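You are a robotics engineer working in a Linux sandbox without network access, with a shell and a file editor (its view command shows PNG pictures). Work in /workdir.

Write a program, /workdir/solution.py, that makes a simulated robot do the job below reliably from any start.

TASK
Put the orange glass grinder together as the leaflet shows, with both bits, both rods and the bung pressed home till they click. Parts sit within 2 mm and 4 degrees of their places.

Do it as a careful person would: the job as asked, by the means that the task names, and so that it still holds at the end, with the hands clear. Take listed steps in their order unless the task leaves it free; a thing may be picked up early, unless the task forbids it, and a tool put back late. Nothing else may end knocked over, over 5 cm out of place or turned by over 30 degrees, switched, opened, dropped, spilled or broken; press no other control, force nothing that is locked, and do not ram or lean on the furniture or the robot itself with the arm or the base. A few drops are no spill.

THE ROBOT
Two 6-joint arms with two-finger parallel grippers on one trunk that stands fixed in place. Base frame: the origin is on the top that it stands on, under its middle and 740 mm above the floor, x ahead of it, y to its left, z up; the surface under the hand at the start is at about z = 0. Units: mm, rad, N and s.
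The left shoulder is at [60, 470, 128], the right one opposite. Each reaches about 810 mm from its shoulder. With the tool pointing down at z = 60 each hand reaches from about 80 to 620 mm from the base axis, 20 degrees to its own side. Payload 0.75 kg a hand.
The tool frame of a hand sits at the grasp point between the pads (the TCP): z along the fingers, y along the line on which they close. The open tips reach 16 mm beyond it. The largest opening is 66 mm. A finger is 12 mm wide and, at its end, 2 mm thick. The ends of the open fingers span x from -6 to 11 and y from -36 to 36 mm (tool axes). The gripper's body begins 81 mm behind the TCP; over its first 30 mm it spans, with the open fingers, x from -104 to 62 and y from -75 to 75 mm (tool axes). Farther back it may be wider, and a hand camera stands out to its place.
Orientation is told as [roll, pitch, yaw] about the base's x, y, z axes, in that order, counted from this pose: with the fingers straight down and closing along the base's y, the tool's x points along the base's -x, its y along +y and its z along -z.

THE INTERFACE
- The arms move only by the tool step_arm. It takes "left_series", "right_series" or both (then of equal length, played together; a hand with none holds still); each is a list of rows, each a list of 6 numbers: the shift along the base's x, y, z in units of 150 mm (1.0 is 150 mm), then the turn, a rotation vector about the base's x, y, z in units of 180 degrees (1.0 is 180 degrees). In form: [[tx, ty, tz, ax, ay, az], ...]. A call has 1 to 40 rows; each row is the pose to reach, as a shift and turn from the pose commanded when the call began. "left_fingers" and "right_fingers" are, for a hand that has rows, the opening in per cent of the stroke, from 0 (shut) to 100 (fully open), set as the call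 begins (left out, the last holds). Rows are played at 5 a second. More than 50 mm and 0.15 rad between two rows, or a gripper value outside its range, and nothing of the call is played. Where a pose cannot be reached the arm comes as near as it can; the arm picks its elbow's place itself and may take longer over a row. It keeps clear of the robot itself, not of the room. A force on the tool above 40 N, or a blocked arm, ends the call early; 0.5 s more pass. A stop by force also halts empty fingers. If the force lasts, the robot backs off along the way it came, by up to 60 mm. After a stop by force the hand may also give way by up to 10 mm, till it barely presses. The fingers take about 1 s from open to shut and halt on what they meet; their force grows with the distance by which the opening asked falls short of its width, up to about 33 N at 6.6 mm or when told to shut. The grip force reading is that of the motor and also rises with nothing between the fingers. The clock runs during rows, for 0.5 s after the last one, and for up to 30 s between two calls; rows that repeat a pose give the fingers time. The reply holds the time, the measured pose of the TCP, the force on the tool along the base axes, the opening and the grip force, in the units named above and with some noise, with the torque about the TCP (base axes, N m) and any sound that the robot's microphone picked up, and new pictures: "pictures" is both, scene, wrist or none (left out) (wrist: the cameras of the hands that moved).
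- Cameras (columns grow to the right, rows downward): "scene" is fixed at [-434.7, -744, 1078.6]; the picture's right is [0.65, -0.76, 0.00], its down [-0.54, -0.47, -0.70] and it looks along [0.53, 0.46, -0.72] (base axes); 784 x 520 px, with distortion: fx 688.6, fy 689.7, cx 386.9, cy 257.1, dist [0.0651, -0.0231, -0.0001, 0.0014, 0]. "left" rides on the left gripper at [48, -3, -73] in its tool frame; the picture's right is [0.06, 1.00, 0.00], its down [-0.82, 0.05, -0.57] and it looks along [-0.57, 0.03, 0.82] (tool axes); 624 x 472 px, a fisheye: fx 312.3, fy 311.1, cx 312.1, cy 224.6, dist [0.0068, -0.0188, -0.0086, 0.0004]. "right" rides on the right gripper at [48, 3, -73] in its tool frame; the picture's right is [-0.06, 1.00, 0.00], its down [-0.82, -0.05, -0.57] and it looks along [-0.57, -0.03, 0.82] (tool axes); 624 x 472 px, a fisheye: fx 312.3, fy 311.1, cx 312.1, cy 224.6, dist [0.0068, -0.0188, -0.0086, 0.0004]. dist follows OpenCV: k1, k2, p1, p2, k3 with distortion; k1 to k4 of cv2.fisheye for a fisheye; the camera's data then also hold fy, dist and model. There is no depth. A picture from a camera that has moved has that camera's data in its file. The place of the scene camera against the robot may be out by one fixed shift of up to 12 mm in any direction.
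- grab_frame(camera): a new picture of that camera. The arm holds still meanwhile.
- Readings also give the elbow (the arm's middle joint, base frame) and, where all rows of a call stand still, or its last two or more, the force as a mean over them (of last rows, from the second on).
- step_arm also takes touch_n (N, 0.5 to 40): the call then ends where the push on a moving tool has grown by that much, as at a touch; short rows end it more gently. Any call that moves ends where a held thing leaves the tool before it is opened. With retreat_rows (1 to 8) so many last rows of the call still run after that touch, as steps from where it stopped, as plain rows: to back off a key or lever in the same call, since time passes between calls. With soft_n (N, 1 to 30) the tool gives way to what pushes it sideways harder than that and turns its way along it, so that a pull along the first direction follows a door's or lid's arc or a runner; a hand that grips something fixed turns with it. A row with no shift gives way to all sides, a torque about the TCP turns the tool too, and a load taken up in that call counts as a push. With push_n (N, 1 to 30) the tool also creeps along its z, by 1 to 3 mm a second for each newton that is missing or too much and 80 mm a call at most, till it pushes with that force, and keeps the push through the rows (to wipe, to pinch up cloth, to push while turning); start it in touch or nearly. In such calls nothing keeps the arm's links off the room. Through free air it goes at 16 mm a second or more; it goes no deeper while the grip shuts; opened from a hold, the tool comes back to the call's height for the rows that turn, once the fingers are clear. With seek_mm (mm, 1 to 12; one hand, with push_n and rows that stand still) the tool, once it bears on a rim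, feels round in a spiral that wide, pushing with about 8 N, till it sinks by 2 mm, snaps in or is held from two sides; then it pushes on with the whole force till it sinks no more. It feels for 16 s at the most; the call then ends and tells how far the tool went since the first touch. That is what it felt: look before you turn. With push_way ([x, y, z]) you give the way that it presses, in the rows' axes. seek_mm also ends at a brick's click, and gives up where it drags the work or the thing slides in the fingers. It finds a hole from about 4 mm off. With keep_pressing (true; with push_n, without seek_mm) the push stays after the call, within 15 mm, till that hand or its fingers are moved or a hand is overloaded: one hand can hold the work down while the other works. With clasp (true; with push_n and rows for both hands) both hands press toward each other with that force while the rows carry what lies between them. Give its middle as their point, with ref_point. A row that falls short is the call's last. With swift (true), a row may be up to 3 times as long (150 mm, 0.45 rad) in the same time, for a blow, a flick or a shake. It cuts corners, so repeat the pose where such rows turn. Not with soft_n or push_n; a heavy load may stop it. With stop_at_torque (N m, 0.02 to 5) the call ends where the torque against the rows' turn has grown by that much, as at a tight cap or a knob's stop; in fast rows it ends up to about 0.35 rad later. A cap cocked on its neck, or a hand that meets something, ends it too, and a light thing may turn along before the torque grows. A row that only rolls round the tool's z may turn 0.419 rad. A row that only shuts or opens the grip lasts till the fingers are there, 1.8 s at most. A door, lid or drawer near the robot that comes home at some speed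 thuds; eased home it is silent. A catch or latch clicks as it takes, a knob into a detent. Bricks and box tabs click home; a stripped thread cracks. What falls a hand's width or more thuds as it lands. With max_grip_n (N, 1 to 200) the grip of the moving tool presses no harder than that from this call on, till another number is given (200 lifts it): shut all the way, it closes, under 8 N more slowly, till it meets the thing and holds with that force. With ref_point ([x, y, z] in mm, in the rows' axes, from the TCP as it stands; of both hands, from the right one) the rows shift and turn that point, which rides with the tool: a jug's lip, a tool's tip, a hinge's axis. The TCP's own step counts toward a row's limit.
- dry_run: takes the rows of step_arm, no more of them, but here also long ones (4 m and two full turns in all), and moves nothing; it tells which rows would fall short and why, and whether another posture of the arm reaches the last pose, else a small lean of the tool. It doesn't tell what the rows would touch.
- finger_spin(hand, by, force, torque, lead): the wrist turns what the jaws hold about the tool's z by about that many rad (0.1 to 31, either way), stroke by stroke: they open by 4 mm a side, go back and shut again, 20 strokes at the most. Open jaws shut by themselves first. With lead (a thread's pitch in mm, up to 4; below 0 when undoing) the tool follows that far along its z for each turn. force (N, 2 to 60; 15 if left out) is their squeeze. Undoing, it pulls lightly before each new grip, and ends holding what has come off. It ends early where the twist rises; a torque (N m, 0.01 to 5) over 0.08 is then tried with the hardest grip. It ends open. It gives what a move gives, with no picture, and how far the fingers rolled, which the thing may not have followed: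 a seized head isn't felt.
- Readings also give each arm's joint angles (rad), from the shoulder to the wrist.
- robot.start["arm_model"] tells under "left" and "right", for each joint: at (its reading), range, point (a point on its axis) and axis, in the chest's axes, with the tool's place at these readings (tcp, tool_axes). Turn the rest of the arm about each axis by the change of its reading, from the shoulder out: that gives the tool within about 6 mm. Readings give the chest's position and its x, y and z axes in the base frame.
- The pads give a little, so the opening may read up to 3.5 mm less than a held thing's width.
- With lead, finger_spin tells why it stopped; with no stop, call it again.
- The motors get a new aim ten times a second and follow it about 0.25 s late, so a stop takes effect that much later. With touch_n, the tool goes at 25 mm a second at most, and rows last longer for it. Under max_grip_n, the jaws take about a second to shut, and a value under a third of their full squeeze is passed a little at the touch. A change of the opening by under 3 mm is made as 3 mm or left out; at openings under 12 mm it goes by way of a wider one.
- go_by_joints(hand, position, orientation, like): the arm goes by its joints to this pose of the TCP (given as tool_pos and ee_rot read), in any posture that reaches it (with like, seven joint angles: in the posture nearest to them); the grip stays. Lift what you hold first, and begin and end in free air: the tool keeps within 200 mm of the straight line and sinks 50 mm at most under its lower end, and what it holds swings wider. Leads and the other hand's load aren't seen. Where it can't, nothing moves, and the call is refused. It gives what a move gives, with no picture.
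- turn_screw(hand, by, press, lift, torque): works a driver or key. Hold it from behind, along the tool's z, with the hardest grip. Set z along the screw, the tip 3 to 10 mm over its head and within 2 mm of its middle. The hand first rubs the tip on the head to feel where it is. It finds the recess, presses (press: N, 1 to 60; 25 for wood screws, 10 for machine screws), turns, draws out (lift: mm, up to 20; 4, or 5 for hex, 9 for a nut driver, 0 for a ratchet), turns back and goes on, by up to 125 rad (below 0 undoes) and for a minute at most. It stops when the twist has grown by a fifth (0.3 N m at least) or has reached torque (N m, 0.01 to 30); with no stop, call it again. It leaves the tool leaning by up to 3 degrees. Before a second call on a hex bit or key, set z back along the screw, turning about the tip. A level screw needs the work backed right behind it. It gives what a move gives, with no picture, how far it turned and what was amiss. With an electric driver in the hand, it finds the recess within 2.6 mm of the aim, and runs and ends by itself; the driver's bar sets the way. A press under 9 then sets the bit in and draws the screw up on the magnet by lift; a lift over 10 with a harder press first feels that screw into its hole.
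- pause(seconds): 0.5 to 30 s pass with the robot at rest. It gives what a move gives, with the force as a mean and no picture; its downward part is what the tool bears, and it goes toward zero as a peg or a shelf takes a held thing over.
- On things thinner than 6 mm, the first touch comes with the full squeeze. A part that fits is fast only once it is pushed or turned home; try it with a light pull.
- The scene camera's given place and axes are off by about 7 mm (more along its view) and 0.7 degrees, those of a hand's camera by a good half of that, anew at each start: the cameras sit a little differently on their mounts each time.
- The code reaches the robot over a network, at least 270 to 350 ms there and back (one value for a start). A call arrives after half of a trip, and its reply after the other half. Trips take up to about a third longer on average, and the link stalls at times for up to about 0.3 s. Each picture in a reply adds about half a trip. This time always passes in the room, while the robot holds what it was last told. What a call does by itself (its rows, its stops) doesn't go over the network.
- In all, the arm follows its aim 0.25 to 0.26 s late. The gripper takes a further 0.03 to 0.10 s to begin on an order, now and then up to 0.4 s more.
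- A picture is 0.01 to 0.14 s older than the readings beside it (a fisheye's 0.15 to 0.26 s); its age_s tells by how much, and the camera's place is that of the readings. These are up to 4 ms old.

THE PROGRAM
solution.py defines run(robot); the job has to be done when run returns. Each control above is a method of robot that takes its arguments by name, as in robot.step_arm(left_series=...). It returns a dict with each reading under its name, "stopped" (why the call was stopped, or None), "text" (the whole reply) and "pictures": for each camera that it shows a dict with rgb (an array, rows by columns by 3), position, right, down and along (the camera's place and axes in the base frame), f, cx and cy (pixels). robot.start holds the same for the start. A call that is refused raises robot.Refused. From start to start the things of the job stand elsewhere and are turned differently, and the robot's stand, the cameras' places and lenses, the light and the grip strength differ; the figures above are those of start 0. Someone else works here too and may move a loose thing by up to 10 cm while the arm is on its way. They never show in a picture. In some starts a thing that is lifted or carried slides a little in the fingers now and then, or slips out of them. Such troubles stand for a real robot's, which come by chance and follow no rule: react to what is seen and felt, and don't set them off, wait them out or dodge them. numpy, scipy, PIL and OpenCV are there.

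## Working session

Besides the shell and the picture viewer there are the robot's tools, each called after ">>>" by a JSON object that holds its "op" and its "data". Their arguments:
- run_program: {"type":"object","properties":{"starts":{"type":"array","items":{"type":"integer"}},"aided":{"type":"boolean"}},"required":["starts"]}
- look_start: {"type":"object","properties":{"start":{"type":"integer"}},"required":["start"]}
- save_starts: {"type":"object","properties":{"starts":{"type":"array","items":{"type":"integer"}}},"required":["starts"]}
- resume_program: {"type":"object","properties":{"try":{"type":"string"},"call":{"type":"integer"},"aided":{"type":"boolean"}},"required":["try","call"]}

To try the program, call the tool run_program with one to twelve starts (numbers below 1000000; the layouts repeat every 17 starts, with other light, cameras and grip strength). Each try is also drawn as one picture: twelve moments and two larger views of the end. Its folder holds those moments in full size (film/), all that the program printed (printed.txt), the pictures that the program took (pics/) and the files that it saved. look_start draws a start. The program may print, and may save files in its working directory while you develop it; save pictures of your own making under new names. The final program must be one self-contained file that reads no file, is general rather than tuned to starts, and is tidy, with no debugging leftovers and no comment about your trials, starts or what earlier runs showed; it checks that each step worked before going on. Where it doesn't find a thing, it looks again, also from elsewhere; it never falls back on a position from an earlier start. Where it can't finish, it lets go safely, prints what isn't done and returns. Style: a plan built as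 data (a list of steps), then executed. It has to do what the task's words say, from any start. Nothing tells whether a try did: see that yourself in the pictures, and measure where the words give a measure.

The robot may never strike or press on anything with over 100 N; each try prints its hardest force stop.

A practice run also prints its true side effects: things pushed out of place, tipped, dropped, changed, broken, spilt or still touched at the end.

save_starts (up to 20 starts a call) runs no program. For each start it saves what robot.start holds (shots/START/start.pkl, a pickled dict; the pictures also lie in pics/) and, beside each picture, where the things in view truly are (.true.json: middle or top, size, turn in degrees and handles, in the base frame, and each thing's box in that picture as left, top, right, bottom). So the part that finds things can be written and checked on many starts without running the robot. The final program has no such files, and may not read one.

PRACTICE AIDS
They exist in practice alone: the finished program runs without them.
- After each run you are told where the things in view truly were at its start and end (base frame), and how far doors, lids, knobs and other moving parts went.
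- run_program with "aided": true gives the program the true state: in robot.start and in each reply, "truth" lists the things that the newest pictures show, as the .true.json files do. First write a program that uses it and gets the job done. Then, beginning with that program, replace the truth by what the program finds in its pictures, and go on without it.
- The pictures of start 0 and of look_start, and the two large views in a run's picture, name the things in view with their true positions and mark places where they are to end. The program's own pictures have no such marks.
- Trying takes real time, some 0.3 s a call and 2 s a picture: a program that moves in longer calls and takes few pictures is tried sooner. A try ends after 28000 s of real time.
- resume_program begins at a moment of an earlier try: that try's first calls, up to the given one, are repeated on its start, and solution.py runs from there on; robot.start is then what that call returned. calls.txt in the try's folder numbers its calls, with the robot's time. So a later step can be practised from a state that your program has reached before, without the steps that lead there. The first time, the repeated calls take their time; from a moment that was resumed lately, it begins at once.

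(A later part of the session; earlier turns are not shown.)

```bash
cd /workdir/dev; cat p50_belief.py p55_view.py
```

```text
# ------------------------------------------------------------------ where things are

class Belief:
    """A tree of frames with one joint covariance (a Kalman filter): arms, cameras and things.

    An arm's true tool is its foot, then its joints with their fixed errors, then a small bend
    that changes with posture.
    """

    BEND, PLAY = spread(0.8, 0.8, 0.8, 0.2, 0.2, 0.2), spread(0.55, 0.55, 0.15, 0.1, 0.1, 0.5)

    def __init__(self, arms):
        self.pose, self.parent, self.slot, self.P = {}, {}, {}, np.zeros((0, 0))
        self.errors, self.joints, self.seated, self.scores = {}, {}, {}, {}
        for arm in arms:
            self.errors[arm.name + " joints"], self.joints[arm.name + " joints"] = np.zeros(6), arm.joints
            self.place(arm.name + " foot", arm.shoulder, None, spread(2, 2, 2, 0.4, 0.4, 0.4))
            self.place(arm.name + " joints", np.eye(4), arm.name + " foot", np.diag(np.square(np.array([1.2, 0.7, 0.7, 3, 1.8, 2]) * DEG)))
            self.place(arm.name, np.eye(4), arm.name + " joints", self.BEND)

    def place(self, name, pose, parent, covariance):
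        """Puts a frame at a pose on its parent and forgets what was known of it."""
        if name not in self.slot:
            self.slot[name] = slice(len(self.P), len(self.P) + 6)
            self.P = np.pad(self.P, (0, 6))
        s = self.slot[name]
        self.pose[name], self.parent[name] = pose, parent
        self.P[s], self.P[:, s] = 0, 0
        self.P[s, s] = covariance

    def seat(self, name, pose, parent):
        self.seated[name], self.parent[name] = pose, parent
        self.shake()

    def shake(self):
        """Seated parts may have shifted, but only within the play of their seats."""
        for name, seat in self.seated.items():
            self.place(name, seat, self.parent[name], self.PLAY)

    def things(self):
        return [name for name in KINDS if name in self.pose]

    def riders(self, name):
        """The things that stand on this one, or on those."""
        direct = [rider for rider in self.things() if self.parent[rider] == name]
        return direct + [rider for under in direct for rider in self.riders(under)]

    def loosen(self, name, covariance, axes=None):
        """Allows for an unseen move; the covariance is in the axes of that pose in the frame."""
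        A = np.eye(6) if axes is None else riding(inverse(axes))
        self.P[self.slot[name], self.slot[name]] += A @ covariance @ A.T

    def track(self, arm):
        """Takes over the arm's joint readings."""
        key, s = arm.name + " joints", self.slot[arm.name]
        keep = np.exp(-np.linalg.norm(arm.joints - self.joints[key]) / 1.5)
        self.joints[key] = arm.joints
        self.pose[arm.name] = nudge(np.eye(4), keep * offset(np.eye(4), self.pose[arm.name]))
        self.P[s] *= keep
        self.P[:, s] *= keep
        self.P[s, s] += (1.01 - keep ** 2) * self.BEND

    def chain(self, name):
        if name is None:
            return np.eye(4), np.zeros((6, len(self.P)))
        T, J = self.chain(self.parent[name])
        step, own = self.pose[name], np.eye(6)
        if name in self.errors:
            q = self.joints[name] + self.errors[name]
            step, own = forward(q), jacobian(q)
        J = riding(step) @ J
        J[:, self.slot[name]] += own
        return T @ step, J

    def relation(self, name, seen_from):
        (A, JA), (B, JB) = self.chain(seen_from), self.chain(name)
        T = inverse(A) @ B
        return T, JB - riding(T) @ JA

    def where(self, name, seen_from=None):
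        return self.relation(name, seen_from)[0]

    def doubt(self, name, seen_from=None):
        H = self.relation(name, seen_from)[1]
        return H @ self.P @ H.T

    def hang(self, name, parent):
        """From now on the frame rides on another parent."""
        T, H = self.relation(name, parent)
        F = np.eye(len(self.P))
        F[self.slot[name]] = H
        self.pose[name], self.parent[name], self.scores[name], self.P = T, parent, 0, F @ self.P @ F.T

    def observe(self, name, seen_from, pose, info, pull=np.zeros(6), blur=np.zeros((6, 6))):
        """Takes in a measured pose with its normal equations; blur is an error that they leave out."""
        done = np.zeros(len(self.P))
        for _ in range(2):
            T, H = self.relation(name, seen_from)
            gain = self.P @ H.T @ np.linalg.inv(np.eye(6) + info @ (H @ self.P @ H.T + blur))
            change = gain @ (info @ (offset(T, pose) + H @ done) + pull) - done
            done += change
            for key, s in self.slot.items():
                if key in self.errors:
                    self.errors[key] = self.errors[key] + change[s]
                else:
                    self.pose[key] = nudge(self.pose[key], change[s])
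        self.P -= gain @ info @ H @ self.P
        self.P = (self.P + self.P.T) / 2

    def surprise(self, name, seen_from, pose, info, pull, blur):
        """Chi-square of such a measurement against what is believed."""
        T, H = self.relation(name, seen_from)
        noise = np.linalg.inv(info + np.linalg.inv(spread(50, 50, 50, 60, 60, 60)))
        miss = offset(T, pose) + noise @ pull
        return float(miss @ np.linalg.solve(H @ self.P @ H.T + blur + noise, miss))

    def joints_for(self, hand, tools):
        """The joint readings that put the true tool at these poses."""
        return backward(inverse(self.pose[hand + " foot"]) @ tools @ inverse(self.pose[hand])) - self.errors[hand + " joints"]

    def links_at(self, hand, q):
        """The true elbow, wrist and tool for joint readings."""
        foot = self.pose[hand + " foot"]
        elbow, wrist, T = links(q + self.errors[hand + " joints"])
        return apply(foot, elbow), apply(foot, wrist), foot @ T @ self.pose[hand]


# ------------------------------------------------------------------ finding things in a picture

STILL = spread(0.1, 0.1, 0.15, 0.05, 0.05, 0.05)


class Sight:
    """How a thing expected at some pose, with that covariance, shows in a picture.

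    Colours narrow down a vague pose before the edges are fitted. A thing that rides on another,
    or in a hand, mirrors what is near it; so its edges count for more than its colours.
    """

    def __init__(self, view, shape, T, covariance, others, parent=None):
        picture, self.fit, self.score, self.support, self.merit = view.picture, None, 0.0, 0.0, 0.0
        patch = Patch(picture, shape, T, others)
        self.distance = np.linalg.norm(apply(T, np.mean(shape.bounds, 0)))
        reach = np.ptp(shape.bounds, axis=0).max() / 2
        vague = np.sqrt(np.trace(covariance[:3, :3]) + reach ** 2 * np.trace(covariance[3:, 3:])) / self.distance > 0.016
        vague &= parent is None
        if vague and len(patch.points) > 30:
            patch = Patch(picture, shape, patch.search(covariance), others)
            patch = Patch(picture, shape, patch.search(covariance / 16, 4), others)
        _, self.agreement, self.share = patch.rate()
        if not vague or self.share > 0.1 and self.agreement > 0.25:
            self.fit = Fit(picture, shape, patch.pose, covariance, others, view.up, parent is None, 3.0 if vague else None)
            self.score, self.support = self.fit.score, self.fit.support
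            self.merit = self.support - 0.3 * self.fit.outline.weight.sum()
            _, self.agreement, self.share = Patch(picture, shape, self.fit.pose, others).rate()
        pixels = np.median(np.ptp(shape.bounds, axis=0)) * picture.focal[0] / self.distance
        self.agreement = min(1.0, self.agreement * (1 + 6 / pixels))  # blur dulls the colours of what looks small
        self.worth = self.score * self.agreement
        self.good = self.support > 6 and self.score > 0.38 and self.agreement > 0.4 and self.worth > 0.24
        self.good |= not vague and self.support > 10 and self.score > (0.34 if parent in HANDS else 0.44 if parent and reach < 20 else 0.52)


class View:
    """A picture of a hand's camera, held against the belief."""

    def __init__(self, belief, hand, picture):
        self.belief, self.hand, self.picture, self.camera = belief, hand, picture, hand + " camera"
        self.up, self.seen, self.hints = belief.where(self.camera)[2, :3], [], []

    def bodies(self, but=()):
        """The known things, as the camera should see them."""
        things = [(KINDS[name].shape, self.belief.where(name, self.camera)) for name in self.belief.things() if name not in but]
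        return things + [(FIXED, inverse(self.belief.where(self.camera)))]

    def shows(self, name):
        """The share of the thing that should be in view."""
        return Patch(self.picture, KINDS[name].shape, self.belief.where(name, self.camera), self.bodies([name])).rate()[2]

    def sight(self, name, slack=0, start=np.zeros(6)):
        T, covariance = nudge(self.belief.where(name, self.camera), start), self.belief.doubt(name, self.camera)
        return Sight(self, KINDS[name].shape, T, covariance + self.blur(name) + slack, self.bodies([name]), self.belief.parent[name])

    def blur(self, name):
        """What a fit is off by, beyond its own noise."""
        kind = KINDS[name]
        far = np.linalg.norm(apply(self.belief.where(name, self.camera), kind.middle)) / 100
        mm, degrees = 0.05 + 0.08 * far, 0.05 + 5 * far / kind.size.max()
        return spread(mm, mm, mm, degrees, degrees, degrees)

    def learn(self, name, sight, limit=60):
        """Takes a sight into the belief, unless it is poor or at odds with it."""
        if not sight.good:
            return False
        measured = (name, self.camera, sight.fit.pose, sight.fit.info, sight.fit.pull, self.blur(name))
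        sight.surprise = self.belief.surprise(*measured)
        if sight.surprise < limit:
            self.belief.observe(*measured)
            self.belief.scores[name] = max(sight.score, self.belief.scores.get(name, 0))
        return sight.surprise < limit

    def blobs(self, kind, but):
        """Rays to spots of the thing's colours that nothing known accounts for, with the height of what lies under them."""
        picture, eye = self.picture, self.belief.where(self.camera)
        mask = (np.max([picture.likeness(c) for c in kind.colours], 0) > 0.5) & (picture.clear > 0)
        v, u = (2 * i for i in np.nonzero(mask[::2, ::2]))
        rays = picture.rays(np.c_[u, v])
        down = rays @ eye[:3, :3].T
        ground = eye[:3, 3] - down * (eye[2, 3] / np.minimum(down[:, 2:], -1e-3))
        depth, _, colour = cast_all(self.bodies(but), rays, -3.0)
        alike = [NAMES.index(c) for c in kind.colours]
        keep = (np.abs(ground[:, :2] - (300, 0)) < (480, 700)).all(1) & ~np.isin(colour, alike)
        if "leaflet" in self.belief.things() and "leaflet" not in but:
            keep &= np.isinf(cast_all([(KINDS["leaflet"].shape, self.belief.where("leaflet", self.camera))], rays, -6.0)[0])
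        mask = np.zeros((mask.shape[0] // 2 + 1, mask.shape[1] // 2 + 1), np.uint8)
        mask[v[keep] // 2, u[keep] // 2] = 1
        count, labels = cv2.connectedComponents(cv2.dilate(mask, np.ones((3, 3), np.uint8)))
        label, table, found = labels[v // 2, u // 2] * keep, picture.likeness("table")[::2, ::2] > 0.4, []
        for i in np.flatnonzero(np.bincount(label, minlength=count)[1:] > 2) + 1:
            ray, under = unit(rays[label == i].mean(0)), np.median(depth[label == i])
            slope = -(eye[2, :3] @ ray)
            height = max(0, eye[2, 3] - slope * under)
            area = np.sum(label == i) * (2 * (eye[2, 3] - height) / slope / picture.focal[0]) ** 2
            blob = (labels == i).astype(np.uint8)[:table.shape[0], :table.shape[1]]
            ring = (cv2.dilate(blob, np.ones((5, 5), np.uint8)) > blob) & (picture.clear[::2, ::2] > 0)
            ratio = area / np.prod(np.sort(kind.size)[1:])
            if slope > 0.35 and 0.03 < ratio < 4 and (height > 0 or table[ring].sum() > 0.3 * ring.sum()):
                found.append((abs(np.log(ratio / 0.7)), ray, height))
        return [blob[1:] for blob in sorted(found, key=lambda blob: blob[0])[:4]]

    def attempt(self, shape, guess, covariance, but):
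        self.belief.place("guess", guess, None, covariance)
        T, doubt = self.belief.where("guess", self.camera), self.belief.doubt("guess", self.camera)
        sight = Sight(self, shape, T, doubt + STILL, self.bodies(but))
        sight.guess, sight.covariance = guess, covariance
        return sight

    def guesses(self, kind, shape, rest, ray, height, others):
        """Poses in which the thing would rest so with its middle near that ray, the likeliest first."""
        eye, rated = self.belief.where(self.camera), []
        same = kind.repeats if abs(rest[2, 2]) > 0.99 else 1
        for yaw in np.arange(0, 360 / same, 22.5 if kind.size.max() > 100 else 30) if same else [0]:
            T = frame((0, 0, height), turn(EZ * yaw * DEG)) @ rest
            middle, way = apply(T, kind.middle), eye[:3, :3] @ ray
            T = frame(eye[:3, 3] + way * (middle[2] - eye[2, 3]) / way[2] - middle) @ T
            patch = Patch(self.picture, shape, inverse(eye) @ T, others)
            if kind.size.max() < 100 and len(patch.points) > 30:
                patch = Patch(self.picture, shape, patch.search(lying(T, 5, 10), 3), others)
            rated.append((patch.rate()[0], eye @ patch.pose))
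        return [T for _, T in sorted(rated, key=lambda pair: -pair[0])]

    def examine(self, name, ray, height, but):
        """The best sight of the thing on that ray; things mostly stand upright."""
        kind, others, sights = KINDS[name], self.bodies(but), []
        load = {rider: self.belief.where(rider, name)[:3, 3] for rider in self.belief.riders(name)}
        load = ON_STAND if name == "stand" and name not in self.belief.things() else load
        shape, mm = kind.shape.loaded([(KINDS[rider].shape, shift) for rider, shift in load.items()]), 0.15 * kind.size.max()
        for rest in kind.rests:
            for T in self.guesses(kind, shape, rest, ray, height, others)[:2]:
                sights.append(self.attempt(shape, T, lying(T, mm, 14, height > 0), but))
                sights[-1].worth *= 1 if rest is kind.rests[0] else 0.9
        best, tested = max(sights, key=lambda sight: sight.worth), None
        while best.fit and kind.repeats == 1 and best is not tested and len(sights) < 11:
            found, tested = level(self.belief.where(self.camera) @ best.fit.pose, best.guess), best
            for quarter in range(1, 4) if kind.size[0] / kind.size[1] < 1.2 else [2]:
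                T = found @ frame(rotation=turn(EZ * quarter * np.pi / 2))
                sights.append(self.attempt(shape, T, lying(T, 0.3 * mm, 3, height > 0), but))
            best = max(sights, key=lambda sight: sight.worth)
        return best

    def leaflet(self):
        """Sights of the leaflet, for which each orange picture on white is taken as its view from above."""
        picture, eye = self.picture, self.belief.where(self.camera)
        paper = cv2.blur(picture.likeness("white") * picture.clear, (51, 51)) > 0.3
        printed = cv2.blur(picture.likeness("orange") * picture.clear * paper, (9, 9)) > 0.12
        _, _, boxes, _ = cv2.connectedComponentsWithStats(printed.astype(np.uint8))
        T = frame(rotation=turn(-EZ * np.pi / 2)) @ KINDS["leaflet"].rests[0]
        panel, sights = apply(T, (102, 0, 44)), []
        for box in sorted(boxes[1:], key=lambda box: -box[2] * box[3])[:8]:
            way = eye[:3, :3] @ picture.rays(box[:2] + box[2:4] / 2)
            if min(box[2:4]) > 22 and way[2] < -0.3:
                guess = frame(eye[:3, 3] + way * (panel[2] - eye[2, 3]) / way[2] - panel) @ T
                A = riding(frame((-102, 0, -44)))
                sights.append(self.attempt(KINDS["leaflet"].shape, guess, A @ lying(T, 8, 8) @ A.T + spread(1, 1, 1, 1, 0.3, 0.3), ["leaflet"]))
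        return [sight for sight in sights if sight.support > 16]

    def find(self, name):
        """Looks all over the picture for the thing, and tells whether it was found. Spots that might be it are kept as hints."""
        b, kind, but = self.belief, KINDS[name], [name] + self.belief.riders(name)
        twins = [apply(b.where(n, self.camera), kind.middle) for n in b.things() if n != name and KINDS[n] is kind]
        sights = self.leaflet() if name == "leaflet" else []
        for ray, height in [] if name == "leaflet" else self.blobs(kind, but):
            sight = self.examine(name, ray, height, but)
            self.hints.append((sight.worth + 0.3 * (height == 0), name, apply(sight.guess, kind.middle)))
            rivals = [n for n in KINDS if n != name and KINDS[n].colours is kind.colours is YELLOWS]
            if sight.good and all(self.examine(n, ray, height, but).worth < sight.worth for n in rivals):
                if all(angle_between(apply(sight.fit.pose, kind.middle), twin) * sight.distance > 15 for twin in twins):
                    sights.append(sight)
        if b.parent.get(name, "") is None and not b.riders(name) and self.shows(name) > 0.6:
            sights.append(self.attempt(kind.shape, b.where(name), lying(b.where(name), 2, 4), but))
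            sights[-1].worth *= 1.1
        sights = [s for s in sights if s.good and s.worth > 0.28 and s.score > 0.44 and (name == "leaflet" or s.share > 0.6 and s.distance < 620)]
        if not sights:
            return False
        best = max(sights, key=lambda sight: sight.worth)
        T = level(self.belief.where(self.camera) @ best.fit.pose, best.guess)
        for rider, shift in ON_STAND.items() if name == "stand" and name not in self.belief.things() else ():
            self.belief.place(rider, frame(shift), name, spread(0.6, 0.6, 0.3, 1.5, 1.5, 0.5))
        self.belief.place(name, T, None, best.covariance + lying(T, 60, 30) - lying(T, 0, 0))
        if not kind.repeats:  # a round thing's own turn means nothing, so it is kept from wandering
            self.belief.observe(name, None, T, np.diag([0, 0, 0, 0, 0, 1e6]))
        return self.learn(name, best, np.inf)

    def slacks(self, name):
        """Covariances of how the thing may have moved unseen, a little and a lot; in the fingers it slides down and swivels."""
        belief, parent = self.belief, self.belief.parent[name]
        if parent is None:
            return [lying(belief.where(name), 4, 4)]
        if name in belief.seated:
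            return [belief.PLAY / 4]
        if parent not in HANDS:
            return [spread(1.5, 1.5, 1.5, 2, 2, 2), spread(4, 4, 4, 5, 5, 5)]
        A, down = riding(inverse(PAD) @ belief.pose[name]), np.r_[belief.where(parent)[2, :3] * (1, 0, 1), 0, 0, 0]
        return [A @ (spread(mm, 0.3, mm, 0.7, degrees, 0.7) + 16 * np.outer(down, down)) @ A.T for mm, degrees in ((1, 2), (2.5, 9))]

    def follow(self, name, least):
        """Learns from the thing if at least that share should be in view, and if it is about where it was.
        A held thing that fits worse than it did is looked for more widely."""
        belief, held = self.belief, self.belief.parent[name] in HANDS
        T = belief.where(name, self.camera)
        if np.linalg.norm(T[:3, 3]) > 550 or self.shows(name) < least:
            return False
        first, slacks = self.sight(name), self.slacks(name)
        if first.score > 0.62 and not held and self.learn(name, first):
            return True
        worse = held and first.score < 0.87 * belief.scores.get(name, 0)
        for slack in slacks[1:] if worse else slacks:
            starts = [(slack, np.zeros(6))] + [(slack, start) for start in main_ways(slack) if not first.good]
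            if worse:
                A = riding(inverse(PAD) @ belief.pose[name])
                starts += [(slacks[0], A[:, 4] * degrees * DEG) for degrees in range(-18, 19, 4)]
            rated = []
            for covariance, start in starts:
                sight = self.sight(name, covariance, start)
                moved = offset(T, sight.fit.pose) if sight.fit else start
                rated.append((sight.merit - 0.4 * moved @ np.linalg.solve(slack + self.blur(name), moved), sight))
            merit, second = max(rated, key=lambda pair: pair[0])
            if merit < first.merit + 1.5 + 0.03 * first.support and self.learn(name, first, 30):
                return True
            if second.good and second.score > 0.45:
                belief.loosen(name, slack)
                return self.learn(name, second)
        return False


def main_ways(covariance):
    """The three largest moves that the covariance makes likely, either way."""
    scale = np.array([1, 1, 1, 30, 30, 30])
    sizes, ways = np.linalg.eigh(covariance * np.outer(scale, scale))
    ways = (1.5 * ways * np.sqrt(np.abs(sizes))).T[3:] / scale
    return np.vstack([ways, -ways])


def lying(T, mm, degrees, askew=False):
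    """Covariance of a thing at T that may be shifted and turned on a level top."""
    A = riding(frame(rotation=T[:3, :3]))
    return A @ (spread(mm, mm, 3, 6, 6, degrees) if askew else spread(mm, mm, 0.2, 0.15, 0.15, degrees)) @ A.T


def level(T, like):
    """The pose nearest to T that rests as `like` does."""
    R = T[:3, :3] @ like[:3, :3].T
    return frame((*T[:2, 3], like[2, 3]), turn(EZ * np.arctan2(R[1, 0] - R[0, 1], R[0, 0] + R[1, 1])) @ like[:3, :3])
```

```bash
cd /workdir/dev; cat p60_room.py p70_rig.py p75_grips.py
```

```text
# ------------------------------------------------------------------ keeping clear of things

def finger_span(z):
    """From where to where a finger reaches along the tool's x."""
    return max(-2 - 0.37 * (16 - z), -30), min(8 + 0.19 * (16 - z) + 0.35 * max(0, -25 - z), 28)


def pad_edges(opening):
    """Points along the edges of the fingers' inner faces, as spheres of no size."""
    return np.array([(x, side * opening / 2, z, 0) for z in range(16, -30, -3) for x in finger_span(z) for side in (1, -1)])


def hand_spheres(opening):
    """The gripper as spheres (x, y, z, radius) in tool axes, the roomier the farther from the tips."""
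    spheres = []
    for z in (15, 11, 6, 0, -7, -15, -25, -37, -50, -66):
        thick, (far, near) = min(2 + 0.4 * (15 - z), 26), finger_span(z)
        for x in np.linspace(far + thick / 2, near - thick / 2, 3):
            spheres += [(x, side * (opening + thick) / 2, z, thick / 2 + 0.03 * (15 - z)) for side in (1, -1)]
    for x, y, z in itertools.product(np.linspace(-88, 46, 7), np.linspace(-59, 59, 6), (-97, -130)):
        spheres.append((x, y, z, 23))
    return np.array(spheres + [(54, 0, -84, 26), (0, 0, -165, 55)])


def body_spheres(shape):
    """A held thing as spheres that fill the box round it."""
    low, high = shape.bounds
    radius = min(high - low) / 2
    axes = [np.linspace(a + radius, b - radius, int(np.ceil((b - a - 2 * radius) / 14)) + 1) for a, b in zip(low, high)]
    return np.array([(*p, radius) for p in itertools.product(*axes)])


class Room:
    """What an arm has to keep clear of: the table, the robot itself, and things as (shape, pose) pairs."""

    def __init__(self, belief, hand, things, other_arm=np.zeros((0, 4))):
        self.belief, self.hand, self.balls = belief, hand, other_arm
        self.things = [(shape, inverse(T), *shape.bounds) for shape, T in things + [(FIXED, np.eye(4))]]

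    def gaps(self, points, radii):
        """The free room round spheres, up to 40 mm."""
        flat, radii = points.reshape(-1, 3), np.broadcast_to(radii, points.shape[:-1]).ravel()
        gaps = np.minimum(flat[:, 2] - radii, 40)
        for shape, back, low, high in self.things:
            local = apply(back, flat)
            near = np.flatnonzero(np.maximum(low - local, local - high).max(1) < gaps + radii)
            gaps[near] = np.minimum(gaps[near], shape.distance(local[near]) - radii[near])
        for ball in self.balls:
            gaps = np.minimum(gaps, np.linalg.norm(flat - ball[:3], axis=1) - ball[3] - radii)
        return gaps.reshape(points.shape[:-1])

    def clearance(self, q, spheres):
        """The least free room round the arm and these spheres on its tool, for each row of joint angles."""
        elbow, wrist, T = self.belief.links_at(self.hand, q)
        forearm = wrist[:, None] + np.linspace(0, 1, 5)[:, None] * (elbow - wrist)[:, None]
        points = spheres[:, :3] @ T[:, :3, :3].transpose(0, 2, 1) + T[:, None, :3, 3]
        return self.gaps(np.concatenate([points, forearm], 1), np.r_[spheres[:, 3], [55] * 5]).min(1)

    @staticmethod
    def detours(start, goal):
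        """Corners for a way from start to goal: first the plain ones, then ones drawn at random."""
        up, rng = np.array([0, -1, 0, 0, 1, 0.0]), np.random.default_rng(0)
        for a, b in sorted(itertools.product((0, 0.08, 0.16, 0.3, 0.5), repeat=2), key=sum):
            yield [start + a * up, goal + b * up]
        for (reach, height, lean), a in itertools.product(((300, 300, 0), (200, 300, 0), (420, 330, 15), (200, 380, 5)), (0, 0.1)):
            yield [start + a * up, *[np.r_[q[0], over(0, reach, height, lean)[1:5], q[5]] for q in (start, goal)], goal + a * up]
        for _ in range(250):
            high = over(0, rng.uniform(200, 450), rng.uniform(230, 380), rng.uniform(0, 25))
            high[0] = start[0] + rng.random() * (goal[0] - start[0]) + rng.normal(0, 0.35)
            a, b = rng.choice((0, 0.08, 0.16, 0.3), 2)
            yield [start + a * up, np.r_[high[:5], start[5]], np.r_[high[:5], goal[5]], goal + b * up]

    def route(self, start, goal, spheres):
        """A path of joint angles that keeps clear of things, or None."""
        ends = self.clearance(np.array([start, goal]), spheres)
        low, high = np.minimum(LOW + 0.12, np.minimum(start, goal)), np.maximum(HIGH - 0.12, np.maximum(start, goal))
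        best = (-np.inf, None)
        for count, detour in enumerate(self.detours(start, goal)):
            corners = [start, *np.clip(detour, low, high), goal]
            path = np.vstack([[start]] + [np.linspace(a, b, int(np.linalg.norm((b - a) * MM_PER_RAD) / 14) + 2)[1:]
                                          for a, b in zip(corners, corners[1:]) if np.any(a != b)])
            gone = np.r_[0, np.cumsum(np.linalg.norm(np.diff(path, axis=0) * MM_PER_RAD, axis=1))]
            wanted = np.minimum(35, np.minimum(ends[0] - 1 + 0.2 * gone, ends[1] - 1 + 0.2 * (gone[-1] - gone)))
            clearance = self.clearance(path, spheres)
            spare = np.min(clearance - wanted)
            if spare > best[0] and clearance.min() > min(*ends, 12) - 4:
                best = (spare, path)
            if best[0] >= -0.1 * max(0, count - 30):
                break
        return best[1]


def strain(q):
    """How ill postures suit the arm; infinite where it cannot take them."""
    margin = np.minimum(q - LOW, HIGH - q)
    cost = 8 * np.maximum(0, 0.45 - margin[..., 2]) ** 2 + 6 * np.maximum(0, 0.7 - margin[..., 4]) ** 2
    cost += 0.1 * q[..., 3] ** 2 + 0.02 * q[..., 5] ** 2 + 0.5 * np.maximum(0, 0.5 - margin[..., 5])
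    return np.where((margin > [0.1, 0.1, 0.2, 0.6, 0.08, 0.15]).all(-1) & (q[..., 4] > 0.25), cost, np.inf)


def paced(path, pace=42):
    """Rows along a path, so many mm apart, eased in and out."""
    steps = np.abs(np.diff(path, axis=0))
    steps = np.maximum(np.linalg.norm(steps * MM_PER_RAD, axis=1), steps[:, 3:].max(1) * 330)
    gone = np.r_[0, np.cumsum(steps + 1e-9)]
    speeds = np.ones(int(gone[-1] / pace) + 3)
    speeds[0], speeds[-2:] = 0.5, (0.6, 0.25)
    marks = np.cumsum(speeds) / speeds.sum() * gone[-1]
    return np.stack([np.interp(marks, gone, column) for column in path.T], 1)

# ------------------------------------------------------------------ moving and looking

PARKED = over(0, 230, 320)
LOOKOUTS = [(40, 200, 0), (55, 400, 0), (95, 200, 0), (10, 400, 0), (35, 350, 20), (-15, 200, 0), (75, 330, 0)]  # waist, reach, lean


class Trouble(Exception):
    """Something went otherwise than meant."""


def raised(T, height):
    return frame(EZ * height) @ T


def steering(T, goal):
    """A small shift (x, y, turn about z) that takes a frame most of the way to a pose near it."""
    error = (np.kron(np.eye(2), T[:3, :3]) @ offset(T, goal))[[0, 1, 5]]
    return np.clip(0.75 * error, (-2, -2, -0.01), (2, 2, 0.01))


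class Rig:
    """The arms and their cameras, with all that is believed about the table."""

    def __init__(self, robot):
        self.robot, self.arms = robot, {hand: Arm(robot, hand) for hand in HANDS}
        self.belief = Belief(self.arms.values())
        self.table, self.shunned = {hand: [] for hand in HANDS}, {hand: [] for hand in HANDS}
        self.widths, self.pictures, self.fast, self.twists = {}, {}, set(), itertools.cycle((0, 0.5, -0.5))
        for hand, arm in self.arms.items():
            mount = camera_mount([Picture(robot.start["pictures"][hand])], arm.side, arm.opening)
            self.belief.place(hand + " camera", mount, hand, spread(0.3, 0.3, 0.3, 0.2, 0.2, 0.2))

    def held(self, hand):
        return next((name for name in self.belief.things() if self.belief.parent[name] == hand), None)

    def holder(self, name):
        parent = self.belief.parent.get(name)
        return parent if parent in HANDS else None

    @staticmethod
    def nearer_hand(spot):
        return HANDS[int(spot[1] < 0)]

    def room(self, hand, but=(), extra=(), alone=False):
        """What the hand has to keep clear of; if alone, the other arm counts as parked."""
        other = HANDS[hand == "left"]
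        elbow, wrist, T = self.belief.links_at(other, PARKED if alone else self.arms[other].joints)
        balls = [(*p, 55) for p in np.linspace(elbow, wrist, 5)] + [(*apply(T, (-20, 0, -125)), 115), (*apply(T, (0, 0, -35)), 62)]
        things = [(KINDS[name].shape, self.belief.where(name)) for name in self.belief.things()
                  if name not in but and name != self.held(hand)]
        return Room(self.belief, hand, things + list(extra), np.array(balls))

    def spheres(self, hand, opening=0):
        """The hand and what it holds, as spheres in the tool's axes."""
        spheres, name = hand_spheres(max(opening, self.arms[hand].opening)), self.held(hand)
        if name:
            body = body_spheres(KINDS[name].shape)
            spheres = np.vstack([spheres, np.c_[apply(self.belief.where(name, hand), body[:, :3]), body[:, 3]]])
        return spheres

    def update(self, hand):
        """Takes in the arm's readings, and what was heard of the thing that it holds."""
        arm = self.arms[hand]
        self.belief.track(arm)
        while arm.heard:
            sound = arm.heard.pop(0)
            if "pop" in sound:
                self.fast.discard(self.held(hand))
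            if "snap" in sound or "click" in sound:
                self.fast.add(self.held(hand))

    def follow(self, hand, path, **options):
        """Moves along the path of joint angles."""
        self.arms[hand].regain_aim()
        stopped = self.arms[hand].follow(path, **options)
        self.update(hand)
        if stopped:
            raise Trouble(stopped)

    def play(self, hand, steps, **options):
        """Plays small steps of the joints from the present aim."""
        arm = self.arms[hand]
        stopped = arm.send(arm.aim + steps, **options)
        self.update(hand)
        return stopped

    def hold(self, hand, rows, **options):
        return self.play(hand, np.zeros((rows, 6)), **options)

    def ease(self, hand):
        """Takes the strain off the joints, so that the hand neither presses nor springs away when it lets go."""
        self.arms[hand].lose_aim()
        self.arms[hand].regain_aim()
        self.update(hand)
        self.belief.loosen(hand, self.belief.BEND / 2)

    def go(self, hand, goal, opening=None):
        """Travels through free air to these joint angles."""
        if np.abs(goal - self.arms[hand].joints).max() > 0.04:
            path = self.room(hand).route(self.arms[hand].joints, goal, self.spheres(hand, opening or 0))
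            if path is None:
                raise Trouble(f"the {hand} arm has no free way")
            self.follow(hand, paced(path, 30 if self.held(hand) else 42), opening=opening)
        elif opening is not None:
            self.hold(hand, 4, opening=opening)

    def slide(self, hand, name, pose, pace=6.0):
        """Moves the hand, or what it holds, straight to a pose at so many mm a row."""
        start = self.belief.where(name)
        d = offset(start, pose)
        rows = int(max(np.linalg.norm(d[:3]), 100 * np.linalg.norm(d[3:])) / pace) + 1
        poses = np.array([nudge(start, share * d) for share in np.r_[np.arange(1, rows) / (rows - 0.6), 1]])
        path = self.belief.joints_for(hand, poses @ self.belief.where(hand, name))
        if np.any((path < LOW) | (path > HIGH)) or np.abs(np.diff(np.vstack([self.arms[hand].joints, path]), axis=0)).max() > 0.4:
            raise Trouble(f"the {hand} arm can't go straight there")
        self.follow(hand, path)

    def lift(self, hand, height):
        self.slide(hand, hand, raised(self.belief.where(hand), height))

    def miss(self, name, pose):
        """How far the frame is from a pose: sideways and upward in mm, and turned in degrees."""
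        T = self.belief.where(name)
        return np.linalg.norm((T - pose)[:2, 3]), (T - pose)[2, 3], np.linalg.norm(offset(T, pose)[3:]) / DEG

    def steps(self, hand, name, shifts, drop=0.0, push=0.0):
        """Turns of the aim that shift the frame by (x, y, turn about z), let it down by so many mm and make it press
        straight down with so many N more. The shoulder and the elbow stick most, so they have no part in the shift."""
        b, fine = self.belief, [0, 3, 4, 5]
        rates = np.kron(np.eye(2), b.where(name)[:3, :3]) @ riding(b.where(name, hand)) @ jacobian(self.arms[hand].joints)
        weights = np.array([1, 1, 0.3, 30, 30, KINDS[name].size.max() / 2 if name in KINDS and KINDS[name].repeats else 10])
        steer = np.zeros((6, 6))
        steer[fine] = np.linalg.pinv(weights[:, None] * rates[:, fine], rcond=0.005) * weights
        return shifts @ steer[:, [0, 1, 5]].T + np.linalg.solve(rates, -drop * np.eye(6)[2]) - push * rates[2] / STIFFNESS

    def lower(self, hand, name, pose, within=None):
        """After a move downward: lets the hand, or what it holds, on down to a pose in small steps, steering
        it to within so many mm if that is asked. Tells whether it got there before something bore it."""
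        lost = waits = 0
        while lost < (0.5 if self.arms[hand].force[2] > 9 else 4.5):
            sideways, height, _ = self.miss(name, pose)
            if height < 1 and (within is None or sideways < within or waits > 5):
                return True
            drop = 0 if height < 1 else min(height, np.clip(height / 4, 2.5, 7))
            step = self.steps(hand, name, steering(self.belief.where(name), pose) * (within is not None), drop)
            stopped = self.play(hand, np.array([step, step]))
            if stopped:
                raise Trouble(stopped)
            lost, waits = max(0, lost + 0.7 * drop - (height - self.miss(name, pose)[1])), waits + (drop == 0)
        return False

    def close_in(self, hand, name, goal, top, last, look):
        """From the top height over a goal, comes down by sight till the hand, or what it holds, stands true at the last."""
        look()
        for start in ((top + last) / 2, last + 14, last + 14):
            for height in (start, last):
                fall = self.miss(name, raised(goal(), height))[1]
                self.slide(hand, name, raised(goal(), height))
                look()
            sideways, height, turned = self.miss(name, raised(goal(), last))
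            print("   close", name, np.round((fall, sideways, height, turned), 2))  #D
            if fall > 4 and sideways < 3.5 and height > -5 and turned < 1.5:
                break

    def view(self, hand):
        """A new picture, with its colours set right by those of the table."""
        data = self.robot.grab_frame(camera=hand)["pictures"][hand]
        if len(self.table[hand]) < 4:
            rgb = np.asarray(data["rgb"], float).reshape(-1, 3)[::7]
            self.table[hand].append(rgb[(rgb[:, 1] > 1.2 * rgb[:, 0] + 3) & (rgb[:, 2] > 1.15 * rgb[:, 0])])
        picture = Picture(data, COLOURS["table"][:3] / np.median(np.vstack(self.table[hand]), 0))
        opening = self.widths[hand] if self.held(hand) else self.arms[hand].opening
        mask_fingers(picture, self.belief.pose[hand + " camera"], opening)
        self.pictures[hand] = picture
        return View(self.belief, hand, picture)

    def look(self, hand, wanted=()):
        """Takes a picture and learns from the wanted things and from the large ones near by."""
        view = self.view(hand)
        marks = [name for name in ("base", "grid", "pan", "stand") if name in self.belief.things() and name not in wanted]
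        view.seen = [name for name in marks + list(wanted) if view.follow(name, 0.01 if name in wanted else 0.3)]
        return view

    def survey(self, wanted):
        """Looks over the table from ever more places till the wanted things are found anew, and then closely
        at the spots that might be them. Tells what is still missing."""
        missing, hints, twist = [name for name in KINDS if name in wanted], [], next(self.twists) * np.eye(6)[5]

        def scan(hand, q):
            self.go(hand, q, None if self.held(hand) else 66)
            view = self.look(hand)
            missing[:] = [name for name in missing if not view.find(name)]
            return view.hints

        self.park()
        for (waist, reach, lean), (hand, arm) in itertools.product(LOOKOUTS, self.arms.items()):
            if missing:
                hints += scan(hand, over(-arm.side * waist, reach, 320, lean) + twist)
                if reach > 250:
                    self.go(hand, PARKED)
        visited = []
        for _, name, spot in sorted(hints, key=lambda hint: -hint[0]):
            if name in missing and len(visited) < 6 and all(np.linalg.norm(spot - other) > 50 for other in visited):
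                hand = self.nearer_hand(spot)
                self.park(but=hand)
                q = self.viewpoint(hand, name, 170, PARKED, [], spot)
                if q is not None:
                    visited.append(spot)
                    scan(hand, q)
        self.park()
        return missing

    def park(self, but=None):
        for hand in HANDS:
            if hand != but:
                self.go(hand, PARKED)

    def viewpoint(self, hand, name, distance, near, used, spot=None):
        """Joint angles with a free view of the thing, or of the spot where it might be; near to some and unlike those used."""
        b, room = self.belief, self.room(hand)
        spot, mount = apply(b.where(name), KINDS[name].middle) if spot is None else spot, b.pose[hand + " camera"]
        aimed = inverse(frame(apply(mount, (distance + 0.6 * KINDS[name].size.max()) * np.array([0, -0.27, 0.96]))))
        tools = np.array([frame(spot, turn(EZ * heading * DEG) @ turn(-EY * lean * DEG) @ DOWN) @ aimed
                          for heading, lean in itertools.product(range(0, 360, 15), (0, 15, 30, 45))])
        q, eyes = b.joints_for(hand, tools), (tools @ mount)[:, :3, 3]
        cost = strain(q) + 0.3 * np.abs(q - near).sum(1) + np.abs(tools[:, 2, 2] + 0.96)
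        cost += np.where(room.clearance(q, self.spheres(hand, 66)) > 25, 0, np.inf)
        between = eyes[:, None] + np.linspace(0, 0.9, 16)[:, None] * (spot - eyes)[:, None]
        cost += 0.5 * np.maximum(0, 8 - self.room(hand, [name] + b.riders(name)).gaps(between, 0).min(1))
        for other in used:
            cost += 3 * np.exp(-np.sum((q - other) ** 2, 1))
        return q[cost.argmin()] if np.isfinite(cost.min()) else None

    def vantage(self, hand, name, tool):
        """Joint angles that put the tool as near that pose as gives a fair view of the thing past what the hand holds."""
        b, held, rated = self.belief, self.held(hand), []
        shifts = np.array(list(itertools.product(range(-120, 121, 30), range(-120, 121, 30), (0, 40))))
        tools = np.array([frame(shift) @ tool for shift in shifts])
        q = b.joints_for(hand, tools)
        costs = np.linalg.norm(shifts, axis=1) / 200 + 0.2 * strain(q)
        costs += np.where(self.room(hand).clearance(q, self.spheres(hand)) > np.where(shifts.any(1), 15, -np.inf), 0, np.inf)
        for i in np.argsort(costs):
            if rated and costs[i] >= min(rated)[0]:
                break
            back = inverse(tools[i] @ b.pose[hand + " camera"])
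            load = [(KINDS[held].shape, b.where(held, hand + " camera"))]
            share = Patch(self.pictures[hand], KINDS[name].shape, back @ b.where(name), load).rate()[2]
            rated.append((costs[i] + 3 * max(0, 0.4 - share), i))
        return q[min(rated)[1]]

    def locate(self, hand, name, near=None):
        """Takes a close look at the thing, from near these joint angles; if it is no longer there, looks for it from elsewhere."""
        self.park(but=hand)
        b, used, near = self.belief, [], self.arms[hand].joints if near is None else near
        for attempt, distance in enumerate((150, 190, 280, 170, 230)):
            under = b.parent[name]
            if attempt == 3 and self.survey([under if under == "stand" else name]):
                raise Trouble(f"can't find the {name}")
            q = self.viewpoint(hand, name, distance, near, used)
            if q is None:
                continue
            used.append(q)
            self.go(hand, q, None if self.held(hand) else 66)
            before, view = b.where(name), self.look(hand, [name] if under else [])
            found = name in view.seen if under else view.find(name) or name in view.seen
            if found or under and (view.find(under) and view.follow(name, 0.01) or view.find(name)):
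                if distance < 200 and np.linalg.norm((b.where(name) - before)[:3, 3]) < 40:
                    return
                used = []
        if used:
            raise Trouble(f"can't get a close look at the {name}")


# ------------------------------------------------------------------ choosing how to take hold

class Grips:
    """The ways to hold a thing, as tool poses in its axes: one row for each way, one column for
    each turn of the thing that leaves it looking the same."""

    def __init__(self, kind, width, spots, headings, best_tilt=0, force=200):
        self.width, self.force, self.opening = width, force, min(width + 15, 66)
        self.turns = np.array([frame(rotation=turn(EZ * a)) for a in np.linspace(0, 2 * np.pi, kind.repeats or 24, endpoint=False)])
        ways = list(itertools.product(spots, headings, [*np.arange(-60, 61, 7.5), -75, 75, -90, 90]))
        self.tools = np.array([self.turns @ frame(spot[:3], turn(EZ * heading * DEG) @ turn(EY * tilt * DEG) @ DOWN) @ inverse(PAD)
                               for spot, heading, tilt in ways])
        self.cost = np.array([spot[3] + 0.8 * ((tilt - best_tilt) / 45) ** 2 + 0.02 * bool(best_tilt) * max(0, tilt + 8) for spot, _, tilt in ways])
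        self.narrowest = max(width - 5, 0.4 * width)


# Spots are x, y, z and how much worse they hold than the best one. A tilt below zero shows the camera a thing's side.
GRIPS = {
    "pan": Grips(KINDS["pan"], 2.75, [(0, 66.5, 14, 0), (0, -66.5, 14, 0)], (0, 180)),
    "grid": Grips(KINDS["grid"], 3.2, [(61.2, 0, 14, 0), (-61.2, 0, 14, 0)], (90, 270)),
    "bung": Grips(KINDS["bung"], 22, [(0, 0, 14.5, 0), (0, 0, 16.5, 0.3)], (0,), -10, force=18),
    "sponge": Grips(KINDS["sponge"], 26, [(0, 0, 36, 0)], (90,), force=10),
    "large bit": Grips(KINDS["large bit"], 19, [(0, 0, 13, 0), (0, 0, 16, 0.1)], (0,), -10),
    "small bit": Grips(KINDS["small bit"], 14, [(0, 0, 7.5, 0), (0, 0, 9.5, 0.2)], (0,), -10),
    "first rod": Grips(ROD, 10, [(0, 0, 33, 0), (0, 0, 48, 0.3), (0, 0, 64, 0.6)], (0,), -20),
    "shield": Grips(KINDS["shield"], 5, [(0, 0, 93, 0), (25, 0, 93, 0.3), (-25, 0, 93, 0.3)], (0,)),
}
GRIPS["second rod"] = GRIPS["first rod"]


def grip_costs(rig, hand, name, pose, tools, rise):
    """For each of these ways to hold the thing at that pose and to rise from there: its cost and its best turn."""
    b, grips, tools = rig.belief, GRIPS[name], pose @ tools
    low, high = b.joints_for(hand, tools), b.joints_for(hand, raised(tools, rise))
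    cost = np.maximum(strain(low), strain(high)) + np.where(np.abs(high - low).max(-1) < 1.0, 0, np.inf)
    for q in rig.shunned[hand]:
        cost += 0.1 + 0.4 * np.exp(-4 * np.sum((low - q) ** 2, -1))
    able = np.isfinite(cost) & (tools[..., 2, 2] < -0.4)
    cost[~able] = np.inf
    if able.any():
        spheres, room = hand_spheres(grips.opening), rig.room(hand, [name], [(KINDS[name].shape, pose)], alone=True)
        stages = [low[able] + share * (high - low)[able] for share in (0, 0.15, 0.5)]
        near, far = (np.min([room.clearance(q, spheres[part]) for q in stages], 0) for part in (spheres[:, 2] > -10, spheres[:, 2] <= -10))
        near = np.minimum(near, rig.room(hand, [name], alone=True).clearance(low[able], pad_edges(grips.width)))
        cost[able] += 0.1 * np.maximum(0, 3.5 - near) ** 2 + 0.04 * np.maximum(0, 5 - far) ** 2 + 3 * np.maximum(0, 0.5 - np.minimum(near, far))
        cost[able] += np.where(np.minimum(near, far) > -3, 0, np.inf)
    return cost.min(1), cost.argmin(1)


# A hand holds a thing with that grip and takes it to a stopover on the table or, if there is none, to its seat;
# there it has that spin about its own axis.
Carry = collections.namedtuple("Carry", "cost hand grip spin stopover")


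def best_carry(rig, name, start, goal, rise, stopover=False, favoured=None):
    """The best carry from one pose to another; with no start, that of the hand which holds the thing now."""
    grips, carries = GRIPS[name], []
    for hand in [rig.holder(name)] if start is None else HANDS:
        if start is None:
            tools, costs, first = (grips.turns @ rig.belief.where(hand, name))[None], 0, [0]
        else:
            costs, first = grip_costs(rig, hand, name, start, grips.tools, rise)
            able = np.isfinite(costs)
            tools, costs, first = grips.tools[able], (costs + grips.cost - 0.3 * (hand == favoured))[able], first[able]
        if len(tools):
            more, last = grip_costs(rig, hand, name, goal, tools, rise)
            way = np.argmin(costs + more)
            grip = tools[way, first[way]]
            carries.append(Carry((costs + more)[way], hand, grip, tools[way, last[way]] @ inverse(grip), goal if stopover else None))
    return min(carries, key=lambda carry: carry.cost, default=Carry(np.inf, *[None] * 4))


def stopovers(rig, name):
    """Poses in which the thing could be set down on free spots of the table, upright or on its side."""
    kind, chosen = KINDS[name], []
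    spots = np.array(list(itertools.product(range(80, 461, 20), range(-400, 401, 20), [10.0])))
    free = np.min([shape.distance(apply(back, spots)) for shape, back, *_ in rig.room("left", [name]).things], 0)
    free -= np.linalg.norm(kind.size[:2]) / 2
    for i in np.argsort(np.hypot(spots[:, 0] - 200, spots[:, 1]) - 3 * np.minimum(free, 70)):
        if free[i] > 20 and len(chosen) < 5 and all(np.linalg.norm(spots[i] - spot) > 110 for spot in chosen):
            chosen.append(spots[i])
    rests = [kind.rests[0]]
    if rig.belief.where(name)[2, 2] < 0.3:
        rests.append(min(kind.rests, key=lambda rest: abs(rest[2, 2])))
    for rest, spot in itertools.product(rests, chosen):
        for yaw in np.arange(0, 360, 45) if rest[2, 2] < 0.9 else np.arange(0, 360 / kind.repeats, 30) if kind.repeats else [0]:
            yield frame(spot * (1, 1, 0), turn(EZ * yaw * DEG)) @ rest


def plan_carry(rig, name, seat, rise, favoured=None):
    """How to get the thing to its seat: with one grip if that goes well, or else by way of the table.
    With no seat, it is to be set down. The cost is infinite where there is no way."""
    start = None if rig.holder(name) else rig.belief.where(name)
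    best = Carry(np.inf, *[None] * 4) if seat is None else best_carry(rig, name, start, seat, rise, False, favoured)
    for pose in stopovers(rig, name) if best.cost > (5 if start is None else 3.5) else ():
        first = best_carry(rig, name, start, raised(pose, 10 * (start is None)), rise, True, favoured)
        if first.cost + 1.5 < best.cost:
            onward = 0 if seat is None else min(20, best_carry(rig, name, pose, seat, rise).cost)
            best = min(best, first._replace(cost=first.cost + 1.5 + onward), key=lambda carry: carry.cost)
    return best
```

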